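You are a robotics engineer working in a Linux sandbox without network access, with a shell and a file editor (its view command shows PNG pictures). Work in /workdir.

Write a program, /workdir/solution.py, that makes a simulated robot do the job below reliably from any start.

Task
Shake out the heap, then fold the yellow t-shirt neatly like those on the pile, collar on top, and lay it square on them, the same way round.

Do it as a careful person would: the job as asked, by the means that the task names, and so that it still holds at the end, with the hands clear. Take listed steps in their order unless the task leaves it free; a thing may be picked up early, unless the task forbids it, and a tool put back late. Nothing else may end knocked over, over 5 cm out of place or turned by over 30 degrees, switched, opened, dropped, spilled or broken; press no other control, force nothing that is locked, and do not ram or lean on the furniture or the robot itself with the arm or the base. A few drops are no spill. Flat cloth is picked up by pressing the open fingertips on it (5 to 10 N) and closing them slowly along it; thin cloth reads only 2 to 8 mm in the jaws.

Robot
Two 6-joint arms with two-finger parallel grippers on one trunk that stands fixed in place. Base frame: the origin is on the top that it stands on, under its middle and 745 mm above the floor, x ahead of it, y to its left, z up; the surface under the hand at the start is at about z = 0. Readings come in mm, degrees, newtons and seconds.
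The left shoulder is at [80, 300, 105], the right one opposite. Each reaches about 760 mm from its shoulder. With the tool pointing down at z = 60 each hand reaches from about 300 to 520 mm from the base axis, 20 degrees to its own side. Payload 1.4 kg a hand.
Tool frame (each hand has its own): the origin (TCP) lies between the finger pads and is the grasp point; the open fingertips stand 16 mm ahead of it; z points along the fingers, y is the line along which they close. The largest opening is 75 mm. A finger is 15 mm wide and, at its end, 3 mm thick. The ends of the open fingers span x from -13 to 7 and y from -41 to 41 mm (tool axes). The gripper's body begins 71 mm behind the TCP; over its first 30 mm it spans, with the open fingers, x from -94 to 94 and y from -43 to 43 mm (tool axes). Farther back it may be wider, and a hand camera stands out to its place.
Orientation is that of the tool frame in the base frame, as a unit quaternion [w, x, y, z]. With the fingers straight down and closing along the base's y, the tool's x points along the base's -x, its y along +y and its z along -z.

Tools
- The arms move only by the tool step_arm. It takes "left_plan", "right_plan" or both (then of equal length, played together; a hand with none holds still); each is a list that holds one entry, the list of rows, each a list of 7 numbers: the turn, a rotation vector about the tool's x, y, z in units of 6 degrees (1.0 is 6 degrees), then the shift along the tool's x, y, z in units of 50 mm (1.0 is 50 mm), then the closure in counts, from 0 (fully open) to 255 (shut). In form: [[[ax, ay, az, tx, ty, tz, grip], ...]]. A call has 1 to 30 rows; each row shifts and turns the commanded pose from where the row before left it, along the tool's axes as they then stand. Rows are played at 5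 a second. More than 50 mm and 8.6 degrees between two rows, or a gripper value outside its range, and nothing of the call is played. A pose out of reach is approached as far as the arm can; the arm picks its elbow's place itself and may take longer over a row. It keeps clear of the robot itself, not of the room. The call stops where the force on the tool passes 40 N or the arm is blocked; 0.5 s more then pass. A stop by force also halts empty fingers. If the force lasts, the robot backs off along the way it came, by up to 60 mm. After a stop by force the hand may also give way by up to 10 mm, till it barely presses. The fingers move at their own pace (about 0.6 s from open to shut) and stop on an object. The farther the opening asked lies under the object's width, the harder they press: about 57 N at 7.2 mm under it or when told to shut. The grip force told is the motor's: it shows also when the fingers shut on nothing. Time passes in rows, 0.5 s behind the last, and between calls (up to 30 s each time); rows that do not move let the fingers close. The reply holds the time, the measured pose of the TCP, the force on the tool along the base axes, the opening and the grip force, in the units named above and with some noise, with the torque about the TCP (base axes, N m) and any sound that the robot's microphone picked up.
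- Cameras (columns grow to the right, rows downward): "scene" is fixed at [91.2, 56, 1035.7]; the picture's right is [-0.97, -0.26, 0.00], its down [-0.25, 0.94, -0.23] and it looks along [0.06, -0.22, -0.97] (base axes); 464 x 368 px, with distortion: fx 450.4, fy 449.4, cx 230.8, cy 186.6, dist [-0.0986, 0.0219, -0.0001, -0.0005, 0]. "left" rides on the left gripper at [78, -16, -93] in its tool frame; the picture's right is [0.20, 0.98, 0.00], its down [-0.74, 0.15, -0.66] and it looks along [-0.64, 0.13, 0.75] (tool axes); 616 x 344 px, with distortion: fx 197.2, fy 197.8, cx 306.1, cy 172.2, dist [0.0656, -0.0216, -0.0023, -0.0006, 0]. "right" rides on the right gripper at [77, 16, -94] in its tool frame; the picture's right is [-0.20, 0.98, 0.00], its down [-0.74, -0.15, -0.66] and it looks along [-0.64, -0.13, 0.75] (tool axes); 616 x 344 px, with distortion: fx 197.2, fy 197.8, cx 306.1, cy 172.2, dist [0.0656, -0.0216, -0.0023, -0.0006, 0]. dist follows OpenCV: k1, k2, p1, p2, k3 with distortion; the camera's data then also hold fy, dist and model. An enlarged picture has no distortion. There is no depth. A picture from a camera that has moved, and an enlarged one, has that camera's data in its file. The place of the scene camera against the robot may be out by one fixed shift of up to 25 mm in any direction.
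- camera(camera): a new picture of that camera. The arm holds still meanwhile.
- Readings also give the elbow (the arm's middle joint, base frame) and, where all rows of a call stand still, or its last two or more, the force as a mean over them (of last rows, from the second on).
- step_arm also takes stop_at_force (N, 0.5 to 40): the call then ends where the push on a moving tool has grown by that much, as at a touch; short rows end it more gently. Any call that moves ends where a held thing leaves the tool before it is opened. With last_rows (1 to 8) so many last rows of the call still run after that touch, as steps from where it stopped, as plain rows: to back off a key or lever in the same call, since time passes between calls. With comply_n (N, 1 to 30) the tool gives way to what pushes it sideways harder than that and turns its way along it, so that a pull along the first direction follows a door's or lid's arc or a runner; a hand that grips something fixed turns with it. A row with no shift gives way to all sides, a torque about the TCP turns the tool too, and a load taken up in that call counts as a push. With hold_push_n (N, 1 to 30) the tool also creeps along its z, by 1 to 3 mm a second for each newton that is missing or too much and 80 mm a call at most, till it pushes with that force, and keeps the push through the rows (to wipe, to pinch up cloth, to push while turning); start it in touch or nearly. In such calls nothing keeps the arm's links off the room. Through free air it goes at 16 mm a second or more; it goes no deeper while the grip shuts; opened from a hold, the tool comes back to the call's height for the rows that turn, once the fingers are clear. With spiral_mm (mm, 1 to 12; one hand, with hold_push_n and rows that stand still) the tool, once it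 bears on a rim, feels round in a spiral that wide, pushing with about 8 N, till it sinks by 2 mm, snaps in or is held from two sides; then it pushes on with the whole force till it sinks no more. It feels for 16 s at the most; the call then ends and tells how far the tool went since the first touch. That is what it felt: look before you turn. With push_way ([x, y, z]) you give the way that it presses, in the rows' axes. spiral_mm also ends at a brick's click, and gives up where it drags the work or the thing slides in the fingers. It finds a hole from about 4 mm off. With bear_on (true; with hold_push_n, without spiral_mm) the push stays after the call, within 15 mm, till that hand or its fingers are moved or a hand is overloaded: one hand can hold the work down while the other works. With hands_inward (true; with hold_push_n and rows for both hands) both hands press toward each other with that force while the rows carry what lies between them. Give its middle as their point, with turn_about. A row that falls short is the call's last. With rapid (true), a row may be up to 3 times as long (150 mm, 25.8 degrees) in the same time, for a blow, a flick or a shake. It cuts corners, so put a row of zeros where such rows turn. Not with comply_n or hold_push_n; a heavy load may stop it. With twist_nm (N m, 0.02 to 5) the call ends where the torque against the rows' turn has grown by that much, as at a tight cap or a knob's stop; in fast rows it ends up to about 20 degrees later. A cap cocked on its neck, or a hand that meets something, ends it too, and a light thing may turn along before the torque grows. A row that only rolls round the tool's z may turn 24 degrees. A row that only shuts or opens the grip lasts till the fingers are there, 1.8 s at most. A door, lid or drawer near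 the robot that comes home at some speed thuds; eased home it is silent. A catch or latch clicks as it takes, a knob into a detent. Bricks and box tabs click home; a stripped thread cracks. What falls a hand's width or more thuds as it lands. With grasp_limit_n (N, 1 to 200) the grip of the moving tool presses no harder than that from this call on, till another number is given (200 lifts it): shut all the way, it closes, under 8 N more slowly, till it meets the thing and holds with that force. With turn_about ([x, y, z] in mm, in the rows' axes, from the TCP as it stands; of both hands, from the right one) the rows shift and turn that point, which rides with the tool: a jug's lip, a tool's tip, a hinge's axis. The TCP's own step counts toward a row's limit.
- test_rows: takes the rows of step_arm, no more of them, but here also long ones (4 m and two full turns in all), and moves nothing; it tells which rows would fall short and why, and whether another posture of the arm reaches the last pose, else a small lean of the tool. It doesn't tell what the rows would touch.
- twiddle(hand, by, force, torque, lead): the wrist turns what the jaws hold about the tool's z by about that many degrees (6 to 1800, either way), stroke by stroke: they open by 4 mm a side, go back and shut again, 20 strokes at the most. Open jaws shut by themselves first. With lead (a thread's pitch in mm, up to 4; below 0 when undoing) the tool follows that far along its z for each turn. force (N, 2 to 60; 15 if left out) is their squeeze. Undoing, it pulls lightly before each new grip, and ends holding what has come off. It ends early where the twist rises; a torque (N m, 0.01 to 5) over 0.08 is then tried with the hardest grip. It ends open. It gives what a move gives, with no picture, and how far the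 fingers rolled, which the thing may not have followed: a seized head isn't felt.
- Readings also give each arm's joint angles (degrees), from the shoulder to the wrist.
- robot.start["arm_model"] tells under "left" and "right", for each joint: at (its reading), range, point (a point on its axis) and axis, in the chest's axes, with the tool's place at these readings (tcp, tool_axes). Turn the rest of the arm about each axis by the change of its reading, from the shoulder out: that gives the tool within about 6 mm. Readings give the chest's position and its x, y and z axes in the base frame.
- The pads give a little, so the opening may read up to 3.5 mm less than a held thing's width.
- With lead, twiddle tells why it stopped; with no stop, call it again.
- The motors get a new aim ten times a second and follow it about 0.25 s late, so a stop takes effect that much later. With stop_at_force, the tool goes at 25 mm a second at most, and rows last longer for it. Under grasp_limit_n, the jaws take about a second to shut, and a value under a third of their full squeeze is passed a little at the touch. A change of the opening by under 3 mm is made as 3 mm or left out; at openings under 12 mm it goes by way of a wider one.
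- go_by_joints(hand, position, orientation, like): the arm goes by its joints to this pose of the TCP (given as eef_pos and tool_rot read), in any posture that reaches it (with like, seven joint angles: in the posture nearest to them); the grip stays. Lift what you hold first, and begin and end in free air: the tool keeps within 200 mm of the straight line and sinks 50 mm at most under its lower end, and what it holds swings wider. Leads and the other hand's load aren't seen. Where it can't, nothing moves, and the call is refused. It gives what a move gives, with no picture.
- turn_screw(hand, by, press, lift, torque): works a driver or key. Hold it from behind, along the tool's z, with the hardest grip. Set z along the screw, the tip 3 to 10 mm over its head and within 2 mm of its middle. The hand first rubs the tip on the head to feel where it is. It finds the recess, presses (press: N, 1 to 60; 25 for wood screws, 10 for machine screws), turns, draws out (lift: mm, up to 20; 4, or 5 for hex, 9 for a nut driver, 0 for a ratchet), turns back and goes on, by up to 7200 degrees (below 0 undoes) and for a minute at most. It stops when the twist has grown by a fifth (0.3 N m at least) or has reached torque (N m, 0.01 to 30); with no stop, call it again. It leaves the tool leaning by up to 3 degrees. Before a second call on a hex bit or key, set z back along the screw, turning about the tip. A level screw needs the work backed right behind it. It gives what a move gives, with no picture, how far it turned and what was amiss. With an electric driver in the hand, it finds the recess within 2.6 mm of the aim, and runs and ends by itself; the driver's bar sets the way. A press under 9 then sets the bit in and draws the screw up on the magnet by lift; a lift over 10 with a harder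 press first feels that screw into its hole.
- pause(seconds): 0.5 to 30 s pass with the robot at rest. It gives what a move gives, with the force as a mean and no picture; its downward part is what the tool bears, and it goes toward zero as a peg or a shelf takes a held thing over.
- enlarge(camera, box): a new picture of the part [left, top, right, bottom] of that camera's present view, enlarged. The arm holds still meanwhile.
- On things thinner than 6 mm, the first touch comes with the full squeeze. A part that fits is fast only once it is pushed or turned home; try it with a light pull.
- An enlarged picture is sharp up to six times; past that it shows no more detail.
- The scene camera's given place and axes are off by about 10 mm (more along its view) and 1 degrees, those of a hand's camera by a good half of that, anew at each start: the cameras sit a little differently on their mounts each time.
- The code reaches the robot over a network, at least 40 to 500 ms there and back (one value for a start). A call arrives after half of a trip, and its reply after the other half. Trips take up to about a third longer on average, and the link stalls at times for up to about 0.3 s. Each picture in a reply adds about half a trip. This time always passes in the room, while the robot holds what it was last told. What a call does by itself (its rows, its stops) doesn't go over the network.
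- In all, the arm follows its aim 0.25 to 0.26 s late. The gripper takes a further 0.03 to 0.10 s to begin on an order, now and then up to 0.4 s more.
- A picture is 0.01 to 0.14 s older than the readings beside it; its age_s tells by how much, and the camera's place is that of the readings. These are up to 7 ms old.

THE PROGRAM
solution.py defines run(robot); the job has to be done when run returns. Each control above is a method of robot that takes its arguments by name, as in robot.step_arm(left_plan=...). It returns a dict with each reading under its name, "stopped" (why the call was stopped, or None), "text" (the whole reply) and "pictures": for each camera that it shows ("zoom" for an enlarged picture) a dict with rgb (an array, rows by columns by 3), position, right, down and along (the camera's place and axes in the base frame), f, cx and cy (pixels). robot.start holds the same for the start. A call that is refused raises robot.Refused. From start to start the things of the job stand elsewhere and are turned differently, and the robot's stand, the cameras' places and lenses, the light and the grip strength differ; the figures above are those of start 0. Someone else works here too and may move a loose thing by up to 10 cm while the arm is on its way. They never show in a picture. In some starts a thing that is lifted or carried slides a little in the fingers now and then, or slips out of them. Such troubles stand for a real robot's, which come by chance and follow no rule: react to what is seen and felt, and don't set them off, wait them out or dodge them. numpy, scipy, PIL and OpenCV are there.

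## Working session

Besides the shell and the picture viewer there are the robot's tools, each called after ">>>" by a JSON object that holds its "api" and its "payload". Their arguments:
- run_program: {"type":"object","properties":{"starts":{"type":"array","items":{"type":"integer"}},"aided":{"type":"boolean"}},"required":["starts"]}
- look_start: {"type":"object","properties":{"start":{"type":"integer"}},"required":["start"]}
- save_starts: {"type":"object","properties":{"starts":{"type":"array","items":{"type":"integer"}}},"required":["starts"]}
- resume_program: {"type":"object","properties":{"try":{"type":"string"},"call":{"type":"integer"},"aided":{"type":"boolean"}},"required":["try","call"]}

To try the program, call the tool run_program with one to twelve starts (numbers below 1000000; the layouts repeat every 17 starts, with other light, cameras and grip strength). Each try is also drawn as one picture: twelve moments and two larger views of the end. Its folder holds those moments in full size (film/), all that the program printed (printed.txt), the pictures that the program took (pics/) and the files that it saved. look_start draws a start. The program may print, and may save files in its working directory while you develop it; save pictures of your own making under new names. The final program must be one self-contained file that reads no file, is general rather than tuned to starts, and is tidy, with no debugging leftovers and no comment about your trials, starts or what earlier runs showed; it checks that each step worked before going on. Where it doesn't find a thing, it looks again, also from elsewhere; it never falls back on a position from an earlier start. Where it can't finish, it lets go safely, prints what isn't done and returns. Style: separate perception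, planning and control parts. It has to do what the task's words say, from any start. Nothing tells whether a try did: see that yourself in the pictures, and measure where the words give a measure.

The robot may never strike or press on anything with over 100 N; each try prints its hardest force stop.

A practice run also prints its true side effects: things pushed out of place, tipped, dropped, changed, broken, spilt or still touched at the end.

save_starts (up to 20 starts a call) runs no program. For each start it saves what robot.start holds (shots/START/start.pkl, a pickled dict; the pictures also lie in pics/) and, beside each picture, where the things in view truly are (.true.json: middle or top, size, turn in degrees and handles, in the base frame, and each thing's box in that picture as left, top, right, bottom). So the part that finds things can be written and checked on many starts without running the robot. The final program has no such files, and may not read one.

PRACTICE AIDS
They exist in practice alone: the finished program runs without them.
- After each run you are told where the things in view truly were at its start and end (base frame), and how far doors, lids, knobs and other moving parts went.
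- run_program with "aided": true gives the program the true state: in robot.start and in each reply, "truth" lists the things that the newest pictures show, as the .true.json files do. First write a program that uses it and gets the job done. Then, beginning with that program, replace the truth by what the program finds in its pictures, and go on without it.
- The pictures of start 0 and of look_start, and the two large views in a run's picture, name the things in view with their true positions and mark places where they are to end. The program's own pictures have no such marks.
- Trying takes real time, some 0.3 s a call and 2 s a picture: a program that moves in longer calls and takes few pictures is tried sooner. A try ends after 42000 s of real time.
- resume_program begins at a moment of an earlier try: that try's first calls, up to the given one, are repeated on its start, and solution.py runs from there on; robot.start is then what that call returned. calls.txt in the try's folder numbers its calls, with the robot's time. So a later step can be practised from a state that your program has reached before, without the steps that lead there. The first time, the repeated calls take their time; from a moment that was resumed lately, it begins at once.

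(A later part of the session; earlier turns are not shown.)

```bash
cd /workdir && cat src/f_station.py src/g_shirt.py src/b_sight.py
```

```text
from d_calib import *
from e_arms import *
from i_plans import *
# =============================================================================
# Control: looking and calibrating
# =============================================================================

GLANCES = ((380, 320, 90, 40), (360, 310, 105, 45), (380, 280, 45, 20))
SPOTS = ((385, 250, None), (370, 250, -90), (460, 240, 0), (470, 180, None), (430, 110, 80), (480, -40, -40),
         (320, -130, 30), (270, 30, -20), (380, 20, -90))


class Station:
    """The robot's senses and its basic moves."""

    def __init__(self, robot):
        self.robot = robot
        self.arms = Arms(robot)
        self.cell = self.arms.cell
        self.calibration = Calibration(View(robot.start["pictures"]["scene"]))

    def travel(self, targets, height=130.0, opening=None):
        """Brings empty hands to new poses over the top of what lies on the table."""
        legs = self.cell.route(self.arms.now, targets, height)
        if legs is None:
            raise NoWay(f"no clear path for the {' and '.join(targets)} hand")
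        for paths in legs:
            self.arms.play(paths, opening)

    def rise(self, hands, height=60.0):
        """Lifts the hands straight up, as far as there is room."""
        for share in (1.0, 0.6, 0.3):
            with contextlib.suppress(NoWay):
                return self.arms.move({hand: [self.arms.now[hand] + share * height * UP] for hand in hands}, pace=20.0)

    def park(self, hands=tuple(SIDE)):
        away = {hand: park_pose(hand) for hand in hands if abs(self.arms.now[hand] - park_pose(hand)).max() > 25}
        if away:
            self.travel(away)

    def stand_clear(self, hand):
        """Takes both hands away from the pile while it stands before this one."""
        self.travel({hand: pose([300, 480 * SIDE[hand]], 170, 40 * SIDE[hand], 20), OTHER[hand]: park_pose(OTHER[hand])}, 170)

    def other_arm(self, hand):
        return self.cell.obstacle(OTHER[hand], self.arms.now[OTHER[hand]])

    def picture(self, camera):
        return self.robot.camera(camera=camera)["pictures"][camera]

    def scene(self):
        return self.calibration.scene_view(self.picture("scene"))

    def zoom(self, scene, middle, scale):
        half = scene.size / scale / 2
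        middle = np.clip(middle, half, scene.size - half)
        box = [int(round(v)) for v in (*(middle - half), *(middle + half))]
        return self.calibration.scene_view(self.robot.enlarge(camera="scene", box=box)["pictures"]["zoom"])

    def hand_view(self, hand):
        return self.calibration.hand_view(self.picture(hand), hand, self.arms.read(hand), self.arms.gap(hand))

    def view_from_above(self, hand, point, radius=PILE_RADIUS):
        for target in viewing_poses(self.cell, hand, point, radius, self.other_arm(hand)):
            with contextlib.suppress(NoWay):
                self.travel({hand: target}, 190, {hand: 0.0})
                return self.hand_view(hand)
        raise NoWay("the hand's camera cannot get over what it should see")

    def scene_map(self, colour=yellow, z=4.0, scale=3.2):
        """The level z, from the scene picture and enlarged tiles of the shirt of that colour."""
        scene = self.scene()
        pixels = scene.pixels(at_height(Cloth([TableMap([scene], z)], colour).outline, z))
        low, high = np.maximum(pixels.min(0) - 6, 0), np.minimum(pixels.max(0) + 6, scene.size)
        counts = np.ceil((high - low) / (scene.size / scale - 3)).astype(int)
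        tiles = [self.zoom(scene, low + (high - low) * (np.array(tile) + 0.5) / counts, scale) for tile in np.ndindex(*counts)]
        return TableMap([scene, *tiles], z)

    def look(self, close_ups=2):
        """The yellow shirt on the table; a hand's camera shows what the scene camera's view cuts off."""
        self.park()
        maps = [self.scene_map()]
        cloth = Cloth(maps)
        for _ in range(close_ups):
            cut = cloth.outline[largest_patch(~lookup(cloth.seen, cloth.outline))]
            if len(cut) < 25:
                break
            point = cut.mean(0) + 30 * unit(cut.mean(0) - cloth.centre)
            hand = "left" if point[1] + 100 * self.cell.open_side > 0 else "right"
            with contextlib.suppress(NoWay):
                maps.append(TableMap([self.view_from_above(hand, point, 70.0)]))
                cloth = Cloth(maps)
                self.park()
        return cloth

    def spot_pile(self):
        """Glances to both sides with the hand cameras; gives the hand on the pile's side and about where the pile is."""
        for x, y, spin, way in GLANCES:
            self.travel({hand: np.array([x, y * side, 150, spin * side, *(60 * direction(way * side))])
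                         for hand, side in SIDE.items()})
            found = {hand: patch_in(self.hand_view(hand), pink, PILE_TOP + 20) for hand in SIDE}
            self.robot.note('spotted', found)  # DEV
            hand = max(found, key=lambda hand: found[hand][0])
            if found[hand][0] > 3000:
                way = found[hand][1] - foot(hand)
                return hand, foot(hand) + np.clip(np.linalg.norm(way), 300, 400) * unit(way)
        raise Setback("the pile is nowhere to be seen")

    def touch_table(self, hand):
        """Lowers the shut fingers until they meet the table."""
        above = self.arms.now[hand] - (tips_of(self.arms.now[hand])[2] - 34) * UP
        if self.arms.now[hand][2] > above[2] + 10:
            self.arms.move({hand: [above]}, pace=20.0, firm=[0])
        self.arms.play({hand: above - np.linspace(0, tips_of(above)[2] + 16, 12)[:, None] * UP}, stop_at_force=6)
        tcp, axes = self.arms.read(hand)
        if self.arms.reading["stopped"] and tcp[2] + FINGERTIP * axes[2, 2] < 30:
            self.calibration.add_touch(hand, (tcp, axes))

    def sight_fingertips(self, hand, scene):
        tool, tip = self.arms.read(hand), tips_of(self.arms.now[hand])
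        if scene.shows(tip, 4):
            zoom = self.zoom(scene, scene.pixels(tip), 4.5)
            pixel = find_fingertips(zoom, *tool)
            if pixel is not None:
                self.calibration.add_sighting(hand, tool, zoom.rays(pixel)[0])

    def calibrate(self, pile):
        """Shows the fingertips to the scene camera and touches the table with them, clear of shirt and pile."""
        self.park()
        scene = self.scene()
        cloth = Cloth([TableMap([scene])])
        for hand, side in SIDE.items():
            for x, y, way in SPOTS:
                spot = np.array([x, y * side])
                bare = lookup(cloth.inside, spot) < -85
                tip = np.array([*spot, (36.0 if way is None else 70.0) if bare else 150.0])
                if way is None:
                    target = on_tips(pose(spot, tip[2], bearing(spot - foot(hand)), 6.0)) if bare else None
                else:
                    target = showing_pose(self.cell, hand, tip, way * side, scene.position, self.other_arm(hand))
                if target is None:
                    continue
                balls = self.cell.obstacle(hand, target)[0]
                over = np.maximum(lookup(cloth.inside, balls) + 30, PILE_RADIUS - np.linalg.norm(balls[:, :2] - pile, axis=1))
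                if bare and ((balls[:, 2] - BALL_RADII < 100) & (over + BALL_RADII > 0))[:-1].any():
                    bare, target = False, target + (150.0 - tip[2]) * UP
                with contextlib.suppress(Setback):
                    self.travel({hand: target}, opening={hand: 0.0})
                    if way is not None:
                        self.sight_fingertips(hand, scene)
                    if bare:
                        self.touch_table(hand)
            self.park([hand])
        self.calibration.fit()
        self.arms.set_offsets(self.calibration.offsets)

    def survey(self, cloth, frame, count):
        """Betters the calibration by looking at the shirt's flat edge with the hands' cameras."""
        points, outward = flat_edge(cloth, frame)
        if len(points) < 25:
            return
        shots = {hand: [] for hand in SIDE}
        for hand in SIDE:
            for target in survey_poses(self.cell, hand, self.arms.now, points, outward, count):
                with contextlib.suppress(NoWay):
                    self.travel({hand: target}, 90, {hand: OPEN})
                    shots[hand].append((self.arms.read(hand), self.picture(hand)))
            self.park([hand])
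        self.calibration.add_survey(shots, points, outward)
        self.arms.set_offsets(self.calibration.offsets)
        self.robot.keep('state', self.cell.offsets, self.calibration.values)  # DEV
        self.robot.note('survey', [len(e) for e in self.calibration.evidence.values()], self.calibration.values * Calibration.SPREAD)  # DEV
from b_sight import *
# =============================================================================
# Perception: the shirt's shape
# =============================================================================
# Points of a shirt are (u, v): u runs from the hem to the collar, v across from the middle.

LENGTH, HALF_WIDTH = 437.0, 159.0
HALF_OUTLINE = np.array([(0, HALF_WIDTH), (257, HALF_WIDTH), (255, 201), (333, 243), (392, 139), (426, 61), (LENGTH, 50),
                         (426, 28), (423, 0)])
FLOWER, EDGE_HEIGHT = np.array([299.0, 0.0]), 3.0
SIDE_FOLD, CROSS_FOLD, SHOULDER, PILE_TOP = 94.0, 210.0, 420.0, 50.0
FOLDED_MIDDLE, FOLDED_SIZE = np.array([(CROSS_FOLD + LENGTH) / 2, 0.0]), np.array([LENGTH - CROSS_FOLD, 2 * SIDE_FOLD])


class Frame:
    """A place and a heading on the table."""

    def __init__(self, point, heading, local=(0.0, 0.0)):
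        self.origin, self.heading = point - turned(local, heading), float(heading)

    def place(self, points):
        return self.origin + turned(points, self.heading)

    def local(self, points):
        return turned(np.asarray(points) - self.origin, -self.heading)

    def way(self, local):
        return unit(turned(local, self.heading))


def pattern(sides=(), start=0.0, end=LENGTH):
    """Points round a shirt whose `sides` (1, -1) are folded in, and of which u = `start` to `end` is left."""
    mask = np.zeros((500, 460), np.uint8)
    cv2.fillPoly(mask, [(np.vstack([HALF_OUTLINE, HALF_OUTLINE[::-1] * [1, -1]]) + [10, 250]).astype(np.int32)], 1)
    mask[:, :int(start) + 10] = mask[:, int(end) + 11:] = 0
    for side in sides:
        mask[(np.arange(500) - 250) * side > SIDE_FOLD] = 0
    return cv2.findContours(mask, cv2.RETR_EXTERNAL, cv2.CHAIN_APPROX_NONE)[0][0][::8, 0] - [10.0, 250.0]


FOLDED = pattern((1, -1), CROSS_FOLD)


def match(patch, points, guess, shift=80, turn=25, pivot=None):
    """The frame near `guess` that lays a pattern's points on the outline, and the share of them that lie on it."""
    middle = points.mean(0) if pivot is None else pivot
    steps = np.arange(-shift, shift + 1, 10.0)
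    places = guess.place(middle) + np.stack(np.meshgrid(steps, steps), -1).reshape(-1, 2)
    trials = []
    for heading in guess.heading + np.arange(-turn, turn + 1, 5.0):
        laid = places[:, None] + turned(points - middle, heading)
        score = np.where(lookup(patch.seen, laid), np.exp(-(lookup(patch.inside, laid) / 12)**2), 0.5).mean(1)
        trials.append((score.max(), *places[score.argmax()], heading))

    def misses(values):
        cells = Frame(values[:2], values[2], middle).place(shown) - MAP_ORIGIN
        return ndimage.map_coordinates(patch.inside, cells.T, float, order=1, mode="nearest")

    values = np.array(max(trials)[1:])
    shown = points[lookup(patch.seen, Frame(values[:2], values[2], middle).place(points))]
    if len(shown) < len(points) / 4:
        return guess, 0.0
    values = least_squares(misses, values, loss="cauchy", f_scale=6.0, x_scale=[3.0, 3.0, 1.0]).x
    return Frame(values[:2], wrap(values[2]), middle), float((abs(misses(values)) < 10).mean())


def flat_edge(cloth, frame):
    """Points on the outline of the shirt's lower part, which lies flat, and the outward directions there."""
    outline = ndimage.gaussian_filter1d(cloth.outline, 2, axis=0, mode="wrap")
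    (u, v), chosen = frame.local(outline).T, ndimage.minimum_filter1d(lookup(cloth.seen, outline), 20, mode="wrap")
    hem, flank = (abs(u) < 15) & (abs(v) < HALF_WIDTH - 15), (abs(abs(v) - HALF_WIDTH) < 12) & (u > 15) & (u < 160)
    chosen = np.flatnonzero(chosen & (hem | flank))[::6]
    outward = turned(np.where(hem[:, None], [-1, 0], np.sign(v)[:, None] * [0, 1]), frame.heading)
    return at_height(outline[chosen], EDGE_HEIGHT), at_height(outward[chosen], 0.0)


def patch_in(view, colour, z):
    """The area and the middle of the patch of that colour, taken to lie at height z."""
    try:
        top = Cloth([TableMap([view], z)], colour)
    except Setback:
        return 0.0, None
    return top.area, top.centre


def folded_frame(top):
    """The frame of a folded shirt that lies face up, found by its print and its outline, and how well it fits."""
    if top.flower is None:
        raise Setback("the print of the folded shirt does not show")
    return match(top, FOLDED, Frame(top.flower, 0.0, FLOWER), 10, 180, FLOWER)


def margins(top, pile):
    """By how much a shirt reaches beyond the pile's fold, first flank, collar and second flank."""
    low, high = np.percentile(pile.local(top.outline), [2, 98], axis=0) - np.percentile(FOLDED, [2, 98], axis=0)
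    return np.r_[-low, high]
from a_head import *
# =============================================================================
# Perception: cameras and the map of the table
# =============================================================================


class View:
    """A picture with its camera, whose place is corrected by a turn and a shift."""

    def __init__(self, picture, turn=np.eye(3), shift=np.zeros(3)):
        self.rgb = np.ascontiguousarray(picture["rgb"])
        self.position = turn @ picture["position"] + shift
        self.axes = np.array([picture["right"], picture["down"], picture["along"]]) @ turn.T
        self.focal = np.array([picture["f"], picture.get("fy", picture["f"])])
        self.centre = np.array([picture["cx"], picture["cy"]])
        self.dist = np.array(picture.get("dist", np.zeros(5)), float)
        self.size = np.array(self.rgb.shape[1::-1])
        self.fingertips = None

    def pixels(self, points):
        """Where points show in the picture; those that the camera cannot see lie far outside it."""
        x, y, z = np.moveaxis((np.asarray(points) - self.position) @ self.axes.T, -1, 0)
        x, y = x / np.maximum(z, 1.0), y / np.maximum(z, 1.0)
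        k1, k2, p1, p2, k3 = self.dist
        r2 = x * x + y * y
        scale = 1 + r2 * (k1 + r2 * (k2 + r2 * k3))
        bent = np.stack([x * scale + 2 * p1 * x * y + p2 * (r2 + 2 * x * x),
                         y * scale + 2 * p2 * x * y + p1 * (r2 + 2 * y * y)], -1)
        return np.where(((r2 < 3.2) & (z > 1))[..., None], bent * self.focal + self.centre, -1000.0)

    def clear(self, pixels, margin=0.0):
        """Which pixels lie within the picture, and not on the fingers of the hand that took it."""
        within = ((pixels >= margin) & (pixels <= self.size - 1 - margin)).all(-1)
        if self.fingertips is None:
            return within
        aside, below = np.moveaxis(pixels[..., None, :] - self.fingertips, -1, 0)
        return within & ~((below > -8).any(-1) & (aside * [-1, 1] < 10 + 1.1 * np.maximum(below, 0)).all(-1))

    def shows(self, points, margin=0.0):
        return self.clear(self.pixels(points), margin)

    def rays(self, pixels):
        flat = (np.asarray(pixels, float).reshape(-1, 1, 2) - self.centre) / self.focal
        flat = cv2.undistortPoints(flat, np.eye(3), self.dist).reshape(-1, 2)
        return flat @ self.axes[:2] + self.axes[2]

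    def sample(self, points):
        return cv2.remap(self.rgb, self.pixels(points).astype(np.float32), None, cv2.INTER_LINEAR, borderMode=cv2.BORDER_REPLICATE)


def hue_mask(rgb, hues, saturation, value=45):
    h, s, v = np.moveaxis(cv2.cvtColor(rgb.astype(np.float32), cv2.COLOR_RGB2HSV), -1, 0)
    return ((h - hues[0]) % 360 < (hues[1] - hues[0]) % 360) & (s > saturation) & (v > value)


def yellow(rgb):
    """The yellow cloth; the hue that parts it from wood follows the picture's colour cast."""
    plain = rgb[hue_mask(rgb, (38, 72), 0.47) & (rgb.max(-1) < 252)]
    hue = np.median(cv2.cvtColor(plain[None].astype(np.float32), cv2.COLOR_RGB2HSV)[0, :, 0]) if len(plain) else 47.0
    return hue_mask(rgb, (hue - 7, 80), 0.27)


def pink(rgb):
    red, green, blue = np.moveaxis(rgb / np.maximum(rgb.max(-1, keepdims=True), 1).astype(np.float32), -1, 0)
    return (red + blue - 2 * green > np.interp(rgb.max(-1), [60, 110, 250], [0.6, 0.2, 0.08])) & (blue > green - 0.02)


MAP_ORIGIN, MAP_SHAPE = np.array([-140.0, -900.0]), (840, 1800)


def at_height(points, z):
    return np.insert(np.asarray(points, float), 2, z, axis=-1)


def lookup(image, points):
    """The values of a map of the table at these points."""
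    cells = np.clip(np.round(np.asarray(points)[..., :2] - MAP_ORIGIN), 0, np.subtract(MAP_SHAPE, 1)).astype(int)
    return image[cells[..., 0], cells[..., 1]]


def disk(radius):
    return cv2.getStructuringElement(cv2.MORPH_ELLIPSE, (2 * radius + 1, 2 * radius + 1))


def largest_patch(mask):
    labels, count = ndimage.label(mask)
    return labels == np.bincount(labels.ravel())[1:].argmax() + 1 if count else np.zeros(mask.shape, bool)


def depth_within(mask):
    return cv2.distanceTransform(mask.astype(np.uint8), cv2.DIST_L2, 5)


def without_specks(mask):
    return cv2.morphologyEx(mask.astype(np.uint8), cv2.MORPH_OPEN, disk(2)) > 0


class TableMap:
    """The level z from above, one cell a mm, put together from one camera's views; later views cover earlier ones."""

    def __init__(self, views, z=4.0):
        points = at_height(np.moveaxis(np.indices(MAP_SHAPE), 0, -1) + MAP_ORIGIN, z)
        self.rgb, self.seen = np.zeros(MAP_SHAPE + (3,), np.uint8), np.zeros(MAP_SHAPE, bool)
        for view in views:
            rows, columns = np.nonzero(view.shows(points[::12, ::12], -12))
            if len(rows):
                part = np.s_[12 * rows.min():12 * rows.max() + 12, 12 * columns.min():12 * columns.max() + 12]
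                shown = view.shows(points[part], 1)
                self.rgb[part][shown], self.seen[part][shown] = view.sample(points[part])[shown], True

    def masks(self, colour):
        """What is seen, what is cloth of that colour, and what is blue like the flower printed on it."""
        smooth = cv2.GaussianBlur(self.rgb, (0, 0), 1.0)
        fabric = without_specks(colour(smooth))
        petals = without_specks(hue_mask(smooth, (205, 265), 0.33, 60)) & (depth_within(~fabric) < 45)
        return np.array([self.seen, fabric | petals, without_specks(hue_mask(smooth, (200, 262), 0.2, 60))])


class Patch:
    """The largest patch of a mask on the map: its outline, and how far inside it each cell lies."""

    def __init__(self, mask, seen, name):
        mask = largest_patch(cv2.morphologyEx((mask & seen).astype(np.uint8), cv2.MORPH_CLOSE, disk(2)))
        if mask.sum() < 1500:
            raise Setback(f"the {name} is not in view")
        contour = max(cv2.findContours(mask.astype(np.uint8), cv2.RETR_EXTERNAL, cv2.CHAIN_APPROX_NONE)[0], key=len)
        self.mask = cv2.fillPoly(np.zeros(MAP_SHAPE, np.uint8), [contour], 1) > 0
        self.seen = depth_within(seen) > 4
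        self.outline = contour[:, 0, ::-1] + MAP_ORIGIN
        self.area = float(self.mask.sum())
        self.centre = np.argwhere(self.mask).mean(0) + MAP_ORIGIN
        self.inside = depth_within(self.mask) - depth_within(~self.mask)

    def tips(self, radius):
        """Corners of the outline as (point, outward direction, share of their surroundings that is covered)."""
        around = np.argwhere(disk(radius))[::3] - radius
        covered = lookup(self.mask, self.outline[:, None] + around)
        share = ndimage.gaussian_filter1d(covered.mean(1), 2, mode="wrap")
        hidden = ndimage.maximum_filter1d(~lookup(self.seen, self.outline), radius, mode="wrap")
        sharpest = np.flatnonzero((share == ndimage.minimum_filter1d(share, 45, mode="wrap")) & (share < 0.44) & ~hidden)
        return [(self.outline[k], -unit(around[covered[k]].mean(0)), share[k]) for k in sorted(sharpest, key=share.item)]

    def edge(self, point, outward, breadth=6.0, reach=60.0):
        """Where the outline lies farthest out near a point; the point itself if that is out of view."""
        along, across = turned(self.outline - point, -bearing(outward)).T
        near = np.flatnonzero((abs(along) < reach) & (abs(across) < breadth))
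        if not len(near):
            return point
        found = self.outline[near[along[near] > along[near].max() - 3]].mean(0)
        return found if lookup(self.seen, found) else point


class Cloth(Patch):
    """A shirt of the given colour, and the middle of its print if that shows; later maps fill the gaps of earlier ones."""

    def __init__(self, maps, colour=yellow):
        masks = maps[0].masks(colour)
        self.rgb = maps[0].rgb.copy()  # DEV
        for more in maps[1:]:
            gaps = (depth_within(masks[0]) < 4) & more.seen
            self.rgb[gaps] = more.rgb[gaps]  # DEV
            masks = np.where(gaps, more.masks(colour), masks)
        seen, fabric, blue = masks
        super().__init__(fabric, seen, colour.__name__ + " shirt")
        petals = np.argwhere(largest_patch(blue & self.mask))
        self.flower = petals.mean(0) + MAP_ORIGIN if len(petals) > 1500 else None

    def has_left(self, table):
        """Whether a newer map shows the yellow shirt reaching well beyond this outline."""
        shirt = ndimage.binary_propagation(self.inside > 15, mask=table.masks(yellow)[1])
        return (shirt & (self.inside < -12) & self.seen).sum() > 1500
```

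```bash
cd /workdir && cat src/c_reach.py && cat tmp/ed.py tmp/dry.sh tmp/sum.sh tmp/fake.py
```

```text
from g_shirt import *
# =============================================================================
# Planning: the arms' reach and paths
# =============================================================================
# A pose is (x, y, z, spin, lean_x, lean_y): the tool points down, is spun about the
# vertical, and is then leant so that the fingers point towards (lean_x, lean_y).

UPPER_ARM, FOREARM, FOREARM_OFFSET, WRIST_LINK = 264.0, 245.0, 60.0, 74.0
TOOL_LENGTH, TOOL_OFFSET, FINGERTIP, OPEN = 166.3, 44.0, 16.0, 75.0
SHOULDER_HEIGHT, SHOULDER_OFFSET = 105.0, 20.0
JOINT_LIMITS = np.array([[-140.0, -60.0, 0.0, -85.5, -78.0, -115.0], [140.0, 115.0, 170.0, 85.5, 78.0, 115.0]])
UP = np.array([0.0, 0.0, 1.0, 0.0, 0.0, 0.0])
LEAN_STEP = 6.0
LEANS = np.stack(np.meshgrid(*[np.arange(-120.0, 121.0, LEAN_STEP)] * 2, indexing="ij"), -1)


def foot(hand):
    return np.array([60.0, 300.0 * SIDE[hand]])


def pose(xy, z, spin, tilt=0.0):
    """A pose whose fingers close along a level line, tilted about that line."""
    return np.array([xy[0], xy[1], z, spin, *(tilt * direction(spin))])


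def tool_axes(poses):
    poses = np.asarray(poses, float)
    flat = poses.reshape(-1, 6)
    spin = np.radians(flat[:, 3])
    down = np.zeros((len(flat), 3, 3))
    down[:, 0, 0], down[:, 1, 0] = -np.cos(spin), -np.sin(spin)
    down[:, 0, 1], down[:, 1, 1] = -np.sin(spin), np.cos(spin)
    down[:, 2, 2] = -1.0
    lean = Rotation.from_rotvec(np.c_[flat[:, 5], -flat[:, 4], np.zeros(len(flat))], degrees=True)
    return (lean.as_matrix() @ down).reshape(poses.shape[:-1] + (3, 3))


def on_tips(poses):
    """The poses moved back so that the fingertips, not the TCP, are at their points."""
    poses = np.array(poses, float)
    axes = tool_axes(poses)
    poses[..., :3] -= FINGERTIP * axes[..., 2]
    poses[..., 2] += 5.5 * abs(axes[..., 2, 0])
    return poses


def tips_of(poses):
    return poses[..., :3] + FINGERTIP * tool_axes(poses)[..., 2]


def stroked(poses, shift, cant):
    """The poses with their fingertips shifted along the line of closing, and canted farther that way."""
    line, poses = direction(poses[..., 3] + 90).T, poses.copy()
    poses[..., :2] += (shift - FINGERTIP * np.radians(cant)) * line
    poses[..., 4:] += cant * line
    return poses


def pose_from_axes(position, axes, near_spin):
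    lean = unit(axes[:2, 2]) * np.degrees(np.arccos(np.clip(-axes[2, 2], -1, 1)))
    down = Rotation.from_rotvec([-lean[1], lean[0], 0.0], degrees=True).as_matrix() @ axes
    return np.array([*position, near_spin + wrap(bearing(-down[:2, 0]) - near_spin), *lean])


def dot(a, b):
    return np.einsum("...i,...i", a, b)


def arm_plane(swing):
    """The level directions along and across the arm, and a function for the directions in its plane."""
    out = np.stack([np.cos(swing), np.sin(swing), np.zeros_like(swing)], -1)
    across = np.stack([-out[..., 1], out[..., 0], out[..., 2]], -1)
    return out, across, lambda angle: np.sin(angle)[..., None] * out + np.cos(angle)[..., None] * UP[:3]


def joint_angles(hand, tcp, axes):
    """Inverse kinematics: the six joint angles in radians, and the room left to full stretch and to the arm's axis."""
    x, y, z = axes[..., 0], axes[..., 1], axes[..., 2]
    rel = tcp - TOOL_OFFSET * x - TOOL_LENGTH * z - [*foot(hand), SHOULDER_HEIGHT]
    swing = np.arctan2(rel[..., 1], rel[..., 0])
    out, across, ray = arm_plane(swing)
    pitch = np.arctan2(-z[..., 2], dot(z, out))
    radius = np.hypot(rel[..., 0], rel[..., 1])
    r, h = radius - SHOULDER_OFFSET - WRIST_LINK * np.cos(pitch), rel[..., 2] + WRIST_LINK * np.sin(pitch)
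    span, fore = np.hypot(r, h), np.hypot(FOREARM, FOREARM_OFFSET)
    bend = np.arccos(np.clip((span**2 - UPPER_ARM**2 - fore**2) / (2 * UPPER_ARM * fore), -1, 1))
    shoulder = np.arctan2(r, h) - np.arctan2(fore * np.sin(bend), UPPER_ARM + fore * np.cos(bend))
    elbow = bend + np.arctan2(FOREARM_OFFSET, FOREARM)
    back = ray(pitch)
    angles = [swing, shoulder, elbow, pitch - shoulder - elbow + np.pi / 2, np.arcsin(np.clip(dot(z, across), -1, 1)),
              np.arctan2(dot(y, back), -dot(x, back))]
    return np.stack(angles, -1), np.minimum((UPPER_ARM + fore - 5 - span) / 2, (radius - 70) / 4)


def linkage(hand, angles):
    """Forward kinematics: the TCP, the tool's axes, and the centres of balls that cover the arm."""
    swing, shoulder, elbow, nod, yaw, roll = np.moveaxis(angles, -1, 0)
    out, across, ray = arm_plane(swing)
    base = np.array([*foot(hand), SHOULDER_HEIGHT])
    joint = base + SHOULDER_OFFSET * out + UPPER_ARM * ray(shoulder)
    along, ahead, back = ray(shoulder + elbow), ray(shoulder + elbow + nod), ray(shoulder + elbow + nod - np.pi / 2)
    bar = joint + FOREARM_OFFSET * ray(shoulder + elbow - np.pi / 2)
    wrist = bar + FOREARM * along + WRIST_LINK * ahead
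    yaw, roll = yaw[..., None], roll[..., None]
    z, aside = np.cos(yaw) * ahead + np.sin(yaw) * across, np.cos(yaw) * across - np.sin(yaw) * ahead
    x, y = np.sin(roll) * aside - np.cos(roll) * back, np.cos(roll) * aside + np.sin(roll) * back
    tcp = wrist + TOOL_OFFSET * x + TOOL_LENGTH * z
    balls = [joint, bar + 54 * along, bar + 140 * along, bar + FOREARM * along, wrist + 65 * back, wrist,
             tcp - TOOL_OFFSET * x - 100 * z, tcp + 78 * x - 16 * SIDE[hand] * y - 93 * z, tcp - 20 * x - 45 * z,
             (base + joint) / 2]
    return tcp, np.stack([x, y, z], -1), np.stack(balls, -2)


def offset_tool(hand, tcp, axes, offsets):
    """Where the tool is when each joint is turned on by its offset."""
    angles = joint_angles(hand, tcp, axes)[0]
    moved, turned_axes, _ = linkage(hand, angles + offsets)
    return tcp + moved - linkage(hand, angles)[0], turned_axes


BALL_RADII = np.array([57.0, 50.0, 42.0, 48.0, 44.0, 40.0, 58.0, 30.0, 38.0, 48.0])
ARM_GAP = 22.0
HAND_BALLS, HAND_RADII, CAMERA_BALL = slice(6, 9), np.array([60.0, 30.0, 55.0]), 7


def resample(path, ticks):
    return np.stack([np.interp(ticks, np.arange(len(path)), column) for column in path.T], 1)


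class Cell:
    """The space that the arms keep to: off the wall ahead, the mast, and the wall and shelf at the sides."""
    FRONT, BACK, FLANK = 630.0, -170.0, 425.0
    EAVES, HEADROOM = 188.0, np.array([400.0, 388.0, 378.0, 372.0, 362.0, 362.0, 345.0, 380.0, 365.0, 400.0])

    def __init__(self):
        self.open_side, self.pile = 0.0, None
        self.offsets = {hand: np.zeros(6) for hand in SIDE}

    def clearance(self, hand, balls):
        x, y, z = balls[..., 0], balls[..., 1], balls[..., 2]
        aside = np.where(y * self.open_side > 0, 0.0, abs(y)) + BALL_RADII
        room = np.minimum.reduce([
            self.FRONT - x - BALL_RADII, x - BALL_RADII - self.BACK, self.FLANK - aside,
            np.maximum(self.EAVES - aside, self.HEADROOM - z), np.hypot(x, y) - BALL_RADII - 35.0, z - BALL_RADII + 8.0])
        if self.pile:
            beside = np.maximum(abs(self.pile.local(balls[..., :2]) - FOLDED_MIDDLE) - FOLDED_SIZE / 2, 0)
            room = np.minimum(room, np.hypot(np.linalg.norm(beside, axis=-1), np.maximum(z - PILE_TOP, 0)) - BALL_RADII + 4.0)
        grip = balls[..., HAND_BALLS, :]
        x, y, z = grip[..., 0], grip[..., 1], grip[..., 2]
        base = np.array([*foot(hand), 105.0])
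        upper = balls[..., :1, :] - base
        share = np.clip(((grip - base) * upper).sum(-1) / (upper**2).sum(-1), 0, 1)
        beyond_plate = np.maximum(abs(np.stack([x, abs(y), z], -1) - [60.0, 300.0, 0.0]) - [36.0, 100.0, 20.0], 0)
        own = np.minimum.reduce([
            np.linalg.norm(grip - base - share[..., None] * upper, axis=-1) - 72.0,
            np.hypot(np.hypot(x - 60.0, abs(y) - 300.0), np.maximum(z - 105.0, 0)) - 76.0,
            np.linalg.norm(beyond_plate, axis=-1) - 38.0,
            np.hypot(np.maximum(np.hypot(x, y) - 55.0, 0), np.maximum(z - 30.0, 0)) - 35.0]) - HAND_RADII
        return np.minimum(room.min(-1), own.min(-1))

    def strain(self, hand, poses, other=None):
        """0 where a pose is comfortable, 1 at the edge of what is allowed, and more beyond it."""
        angles, room = joint_angles(hand, poses[..., :3], tool_axes(poses))
        motors = np.degrees(angles - self.offsets[hand])
        room = np.minimum(room, np.minimum(motors - JOINT_LIMITS[0], JOINT_LIMITS[1] - motors).min(-1))
        balls = linkage(hand, angles)[2]
        gap = self.clearance(hand, balls)
        if other is not None:
            centres, radii = other
            square = ((balls**2).sum(-1)[..., None] + (centres**2).sum(-1)[..., None, :]
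                      - 2 * balls @ np.swapaxes(centres, -1, -2))
            between = np.sqrt(np.maximum(square, 0)) - BALL_RADII[:, None] - radii
            gap = np.minimum(gap, between.min((-1, -2)) - ARM_GAP)
        return np.maximum(np.maximum(1 - room / 5.0, 1 - gap / 10.0), 0.0)

    @staticmethod
    def obstacle(hand, poses):
        return linkage(hand, joint_angles(hand, poses[..., :3], tool_axes(poses))[0])[2], BALL_RADII

    def choices(self, hand, tip, spin, slack=(0, 0), cants=(0.0,), lean=(0.0, 0.0), stroke=(0.0, 0.0)):
        """Poses with the fingertips at a point that can also make a stroke along the line of closing.

        Gives pairs of poses, before and after that, and their costs, cheapest first. A cant raises one of the fingers.
        """
        heading = bearing(tip[:2] - foot(hand))
        spins, tilt, cant = np.reshape(np.meshgrid(spin + np.arange(min(slack), max(slack) + 1, 9), range(-52, 45, 8), cants), (3, -1))
        leans = tilt * direction(spins) + cant * direction(spins + 90)
        poses = on_tips(np.c_[np.tile(tip, (len(spins), 1)), spins, leans.T])
        pairs = np.stack([poses, stroked(poses, *stroke) - 4 * UP], 1)
        strain = self.strain(hand, pairs).max(1)
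        cost = (4 * strain**2 + 1.5 * np.minimum(self.strain(hand, pairs[:, 1] + 70 * UP), 1) + ((spins - spin) / 27)**2
                + ((poses[:, 4:] - lean)**2).sum(1) / 40**2 + ((spins - heading) / 110)**2)
        order = [k for k in np.argsort(cost) if strain[k] < 0.85 and abs(spins[k] - heading) < 160]
        return pairs[order], cost[order]

    def gaps(self, lefts, rights):
        """The gap between the arms for each pose of the left hand with each pose of the right one."""
        others = self.obstacle("right", rights)[0].reshape(-1, 3)
        return np.array([(cdist(balls, others).reshape(len(balls), len(rights), -1) - BALL_RADII[:, None, None] - BALL_RADII)
                         .min((0, 2)) for balls in self.obstacle("left", lefts)[0]])

    def matches(self, choices, now):
        """Ways to pick one pose for each hand with the arms clear of each other, as (cost, poses), cheapest first."""
        both = {hand: choices.get(hand, (np.tile(now[hand], (1, 2, 1)), np.zeros(1))) for hand in SIDE}
        (lefts, left_cost), (rights, right_cost) = both.values()
        if not len(lefts) or not len(rights):
            return []
        gap = np.minimum(*(self.gaps(lefts[:, k], rights[:, k]) for k in (0, 1)))
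        cost = np.where(gap > ARM_GAP + 3, left_cost[:, None] + right_cost + np.maximum(2.5 - gap / 20, 0), np.inf)
        best = zip(*np.unravel_index(np.argsort(cost, axis=None)[:40], cost.shape))
        return [(cost[i, j], {hand: both[hand][0][k, 0] for hand, k in zip(SIDE, (i, j)) if hand in choices})
                for i, j in best if np.isfinite(cost[i, j])]

    def lean_path(self, hand, path, firm, other):
        """Leans the tool along a path as little as is needed; `firm` marks poses to be kept as they are."""
        if self.strain(hand, path, other).max() < 0.7:
            return path
        shape = LEANS.shape[:2]
        effort = (LEANS**2).sum(-1) / 900.0
        steps = [(i, j) for i in (-1, 0, 1) for j in (-1, 0, 1)]
        pinned = np.flatnonzero(firm)
        total, trace = np.zeros(shape), []
        for k, p in enumerate(path):
            trial = np.broadcast_to(p, shape + (6,)).copy()
            trial[..., 4:] += LEANS
            usable = abs(LEANS).max(-1) <= LEAN_STEP * abs(pinned - k).min()
            usable &= (np.linalg.norm(trial[..., 4:], axis=-1) < 112) & (trial[..., 4:] @ unit(p[:2] - foot(hand)) > -45)
            usable |= effort == 0
            strain = self.strain(hand, trial[usable], (other[0][k], other[1]))
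            cost = np.full(shape, 1e9)
            cost[usable] = effort[usable] + 10 * strain**2 + 300 * np.maximum(strain - 0.8, 0)
            padded = np.pad(total, 1, constant_values=1e12)
            options = np.stack([padded[1 + i:1 + i + shape[0], 1 + j:1 + j + shape[1]] + 1.0 * (i * i + j * j)
                                for i, j in steps])
            trace.append(options.argmin(0))
            total = cost + options.min(0)
        node, leans = np.unravel_index(total.argmin(), shape), []
        for came in trace[::-1]:
            leans.append(LEANS[node])
            node = tuple(np.add(node, steps[came[node]]))
        rough, smooth = path.copy(), path.copy()
        rough[:, 4:] += leans[::-1]
        smooth[:, 4:] += ndimage.gaussian_filter1d(np.array(leans[::-1]), 1.2, axis=0, mode="nearest")
        fine = (self.strain(hand, smooth, other) < np.maximum(self.strain(hand, rough, other), 0.8)) & ~firm
        return np.where(fine[:, None], smooth, rough)

    def worst_strain(self, now, paths):
        """The highest strain on the paths, not counting a strain that they start with and ease."""
        worst = 0.0
        for hand, path in paths.items():
            strain = self.strain(hand, path, self.obstacle(OTHER[hand], paths.get(OTHER[hand], now[OTHER[hand]])))
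            eased = np.flatnonzero(strain <= 0.9)
            worst = max(worst, strain[eased[0] if len(eased) else -1:].max(), 2 * (strain.max() - max(strain[0], 0.5)))
        return worst

    def plan(self, now, keys, firm_keys=(), step=16.0):
        """Fine paths through each moving hand's key poses, where the keys lie on them, and their worst strain."""
        keys = {hand: np.vstack([now[hand], *way]) for hand, way in keys.items()}
        counts = np.ceil(np.maximum(spacing(keys, step, step / 2), 1e-3))
        marks = np.r_[0, np.cumsum(counts)].astype(int)
        ticks = np.arange(marks[-1] + 1)
        firm = np.isin(ticks, [0, *marks[1:][list(firm_keys)]])
        paths = {hand: np.tile(now[hand], (len(ticks), 1)) for hand in SIDE}
        for hand, way in keys.items():
            paths[hand] = resample(way, np.interp(ticks, marks, np.arange(len(marks))))
        order = sorted(keys, key=lambda hand: SIDE[hand] * self.open_side)
        for hand in order:
            other = paths[OTHER[hand]]
            first_of_two = len(order) == 2 and hand == order[0]
            obstacle = (other[:, None, :3], np.array([55.0])) if first_of_two else self.obstacle(OTHER[hand], other)
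            paths[hand] = self.lean_path(hand, paths[hand], firm, obstacle)
        if len(order) == 2 and self.worst_strain(now, paths) > 1.0:
            for hand in order:
                paths[hand] = self.lean_path(hand, paths[hand], firm, self.obstacle(OTHER[hand], paths[OTHER[hand]]))
        paths = {hand: paths[hand] for hand in keys}
        return paths, marks, self.worst_strain(now, paths)

    def rows(self, now, keys, firm_keys, pace, turn_pace):
        """Clear paths with one pose a row, or None. `pace` is in mm a row: one value, or one for each key."""
        for step in (16.0, 7.0):
            paths, marks, strain = self.plan(now, keys, firm_keys, step)
            if strain <= 1.0:
                break
        else:
            return None
        for slowing in (1.0, 0.6, 0.35):
            ticks = [0.0]
            for first, last, speed in zip(marks, marks[1:], np.broadcast_to(pace, len(marks) - 1)):
                part = {hand: path[first:last + 1] for hand, path in paths.items()}
                length = np.r_[0, np.cumsum(spacing(part, speed, turn_pace) + 1e-9)] / slowing
                ticks += list(first + np.interp(np.linspace(0, length[-1], max(int(length[-1] + 0.95), 1) + 1)[1:],
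                                                length, np.arange(len(length))))
            coarse = {hand: resample(path, ticks) for hand, path in paths.items()}
            between = {hand: resample(path, np.arange(0, len(path) - 0.9, 0.25)) for hand, path in coarse.items()}
            if self.worst_strain(now, between) <= 1.1:
                return coarse
        return paths

    def hop(self, now, targets, height, detour):
        keys = {}
        for hand, target in targets.items():
            first, last = (p + max(height - p[2], 0.0) * UP for p in (now[hand], target))
            middle = (first + last) / 2
            middle[:2] += detour * ([420.0, 130.0 * SIDE[hand]] - middle[:2])
            keys[hand] = [first, middle, last, target]
        fresh = [k for k in range(4) if k == 3 or (detour or k != 1) and any(
            abs(way[k] - (way[3] if k else now[hand])).max() > 1 for hand, way in keys.items())]
        return self.rows(now, {hand: [way[k] for k in fresh] for hand, way in keys.items()}, [-1], 85.0, 20.0)

    def route(self, now, targets, height):
        """Legs that bring empty hands to their targets, together or one after the other, or None."""
        for level, detour in ((height, 0.0), (0.7 * height, 0.0), (height, 1.0), (0.7 * height, 0.7), (0.0, 0.0), (0.0, 0.7)):
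            paths = self.hop(now, targets, level, detour)
            if paths is not None:
                return [paths]
        for hand in targets if len(targets) == 2 else ():
            first = self.route(now, {hand: targets[hand]}, height)
            second = first and self.route({**now, hand: targets[hand]}, {OTHER[hand]: targets[OTHER[hand]]}, height)
            if second:
                return first + second
        return None


def spacing(paths, pace, turn_pace):
    """How many rows each step of these simultaneous paths takes."""
    steps = np.array([np.diff(path, axis=0) for path in paths.values()])
    return np.maximum(np.linalg.norm(steps[..., :3], axis=-1) / pace,
                      np.linalg.norm(steps[..., 3:], axis=-1) / turn_pace).max(0)
def sub(f,a,b):
    f='/workdir/src/'+f+'.py'; s=open(f).read(); assert s.count(a)==1,(f,a,s.count(a)); open(f,'w').write(s.replace(a,b))
def part(f,a,b,new):
    f='/workdir/src/'+f+'.py'; s=open(f).read(); i=s.index(a); j=s.index(b,i) if b else len(s); open(f,'w').write(s[:i]+new+s[j:])
cd /workdir; a=("$@"); n=$(( (${#a[@]}+1)/2 )); (python tmp/fake.py ${a[@]:0:n} > tmp/o1.txt 2>&1 & python tmp/fake.py ${a[@]:n} > tmp/o2.txt 2>&1; wait); cat tmp/o1.txt tmp/o2.txt | cut -c1-330
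# sum.sh RUN [regex]
for d in $(ls -d /workdir/runs/$1_* | sort -t t -k3 -n); do echo "== ${d##*/}"; grep -E "${2:-STOP|SLIP|Setback|NoWay|Error|Refused|reach}" $d/log.txt | grep -v "stop_at_force\|raise \|left the tool" | cut -c1-${3:-260}; done
import sys,os,pickle,json,time,importlib.util,numpy as np
from scipy.spatial.transform import Rotation
class Fake:
    class Refused(Exception): pass
    def __init__(s,n):
        n=n if os.path.exists(f'/workdir/shots/{n}') else n%17
        s.start=pickle.load(open(f'/workdir/shots/{n}/start.pkl','rb')); s.start['truth']=json.load(open(f'/workdir/shots/{n}/pics/000_scene.true.json'))['things']; s.r=dict(s.start); s.r['text']=''
    def step_arm(s,rapid=False,**kw):
        s.r=dict(s.r); s.r['pictures']={}; s.r['stopped']=None
        for h in ('left','right'):
            if h+'_plan' not in kw: continue
            p=np.array(s.r[h+'_eef_pos']);R=Rotation.from_quat(s.r[h+'_tool_rot'],scalar_first=True); rows=np.array(kw[h+'_plan'][0]); assert len(rows)<=30
            for w in rows:
                assert np.linalg.norm(w[:3])*6<=8.6*(3 if rapid else 1) and np.linalg.norm(w[3:6])<=(3 if rapid else 1),w
                p=p+R.apply(w[3:6]*50);R=R*Rotation.from_rotvec(w[:3]*6,degrees=True)
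            if 'stop_at_force' in kw and (p+R.apply([0,0,16]))[2]<0: p[2]-=(p+R.apply([0,0,16]))[2]-1; s.r['stopped']='stopped in row 3'
            s.r[h+'_eef_pos']=p.tolist();s.r[h+'_tool_rot']=R.as_quat(scalar_first=True).tolist();s.r[h+'_finger_gap']=max(4,round(75*(1-w[6]/255),1))
            s.r[h+'_contact_force']=[0,0,max(0,3*(-(p+R.apply([0,0,16]))[2]))]
        s.r['time_s']=round(s.r['time_s']+0.6+0.2*len(rows),1); return s.r
    def go_by_joints(s,**k): return s.r
    def pause(s,seconds): return s.r
    def camera(s,camera): return dict(text='',stopped=None,truth=s.start['truth'],pictures={camera:s.start['pictures'][camera]})
    def enlarge(s,camera,box): return dict(text='',stopped=None,truth=s.start['truth'],pictures={'zoom':s.start['pictures'][camera]})
if __name__=='__main__':
    sp=importlib.util.spec_from_file_location('sol','/workdir/solution.py');m=importlib.util.module_from_spec(sp);sp.loader.exec_module(m)
    for n in map(int,sys.argv[1:]):
        d=f'/workdir/tmp/f_start{n}';os.system('rm -rf '+d);os.makedirs(d,exist_ok=True);os.chdir(d);f=Fake(n);t=time.time()
        so=sys.stdout;sys.stdout=open('out.txt','w');m.run(f);sys.stdout=so
        L=open('log.txt').read(); print(n,'sim',f.r['time_s'],'cpu',round(time.time()-t,1),[l.strip()[:110] for l in L.strip().split('\n') if 'solution.py' in l or 'Error' in l or 'etback' in l])
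```

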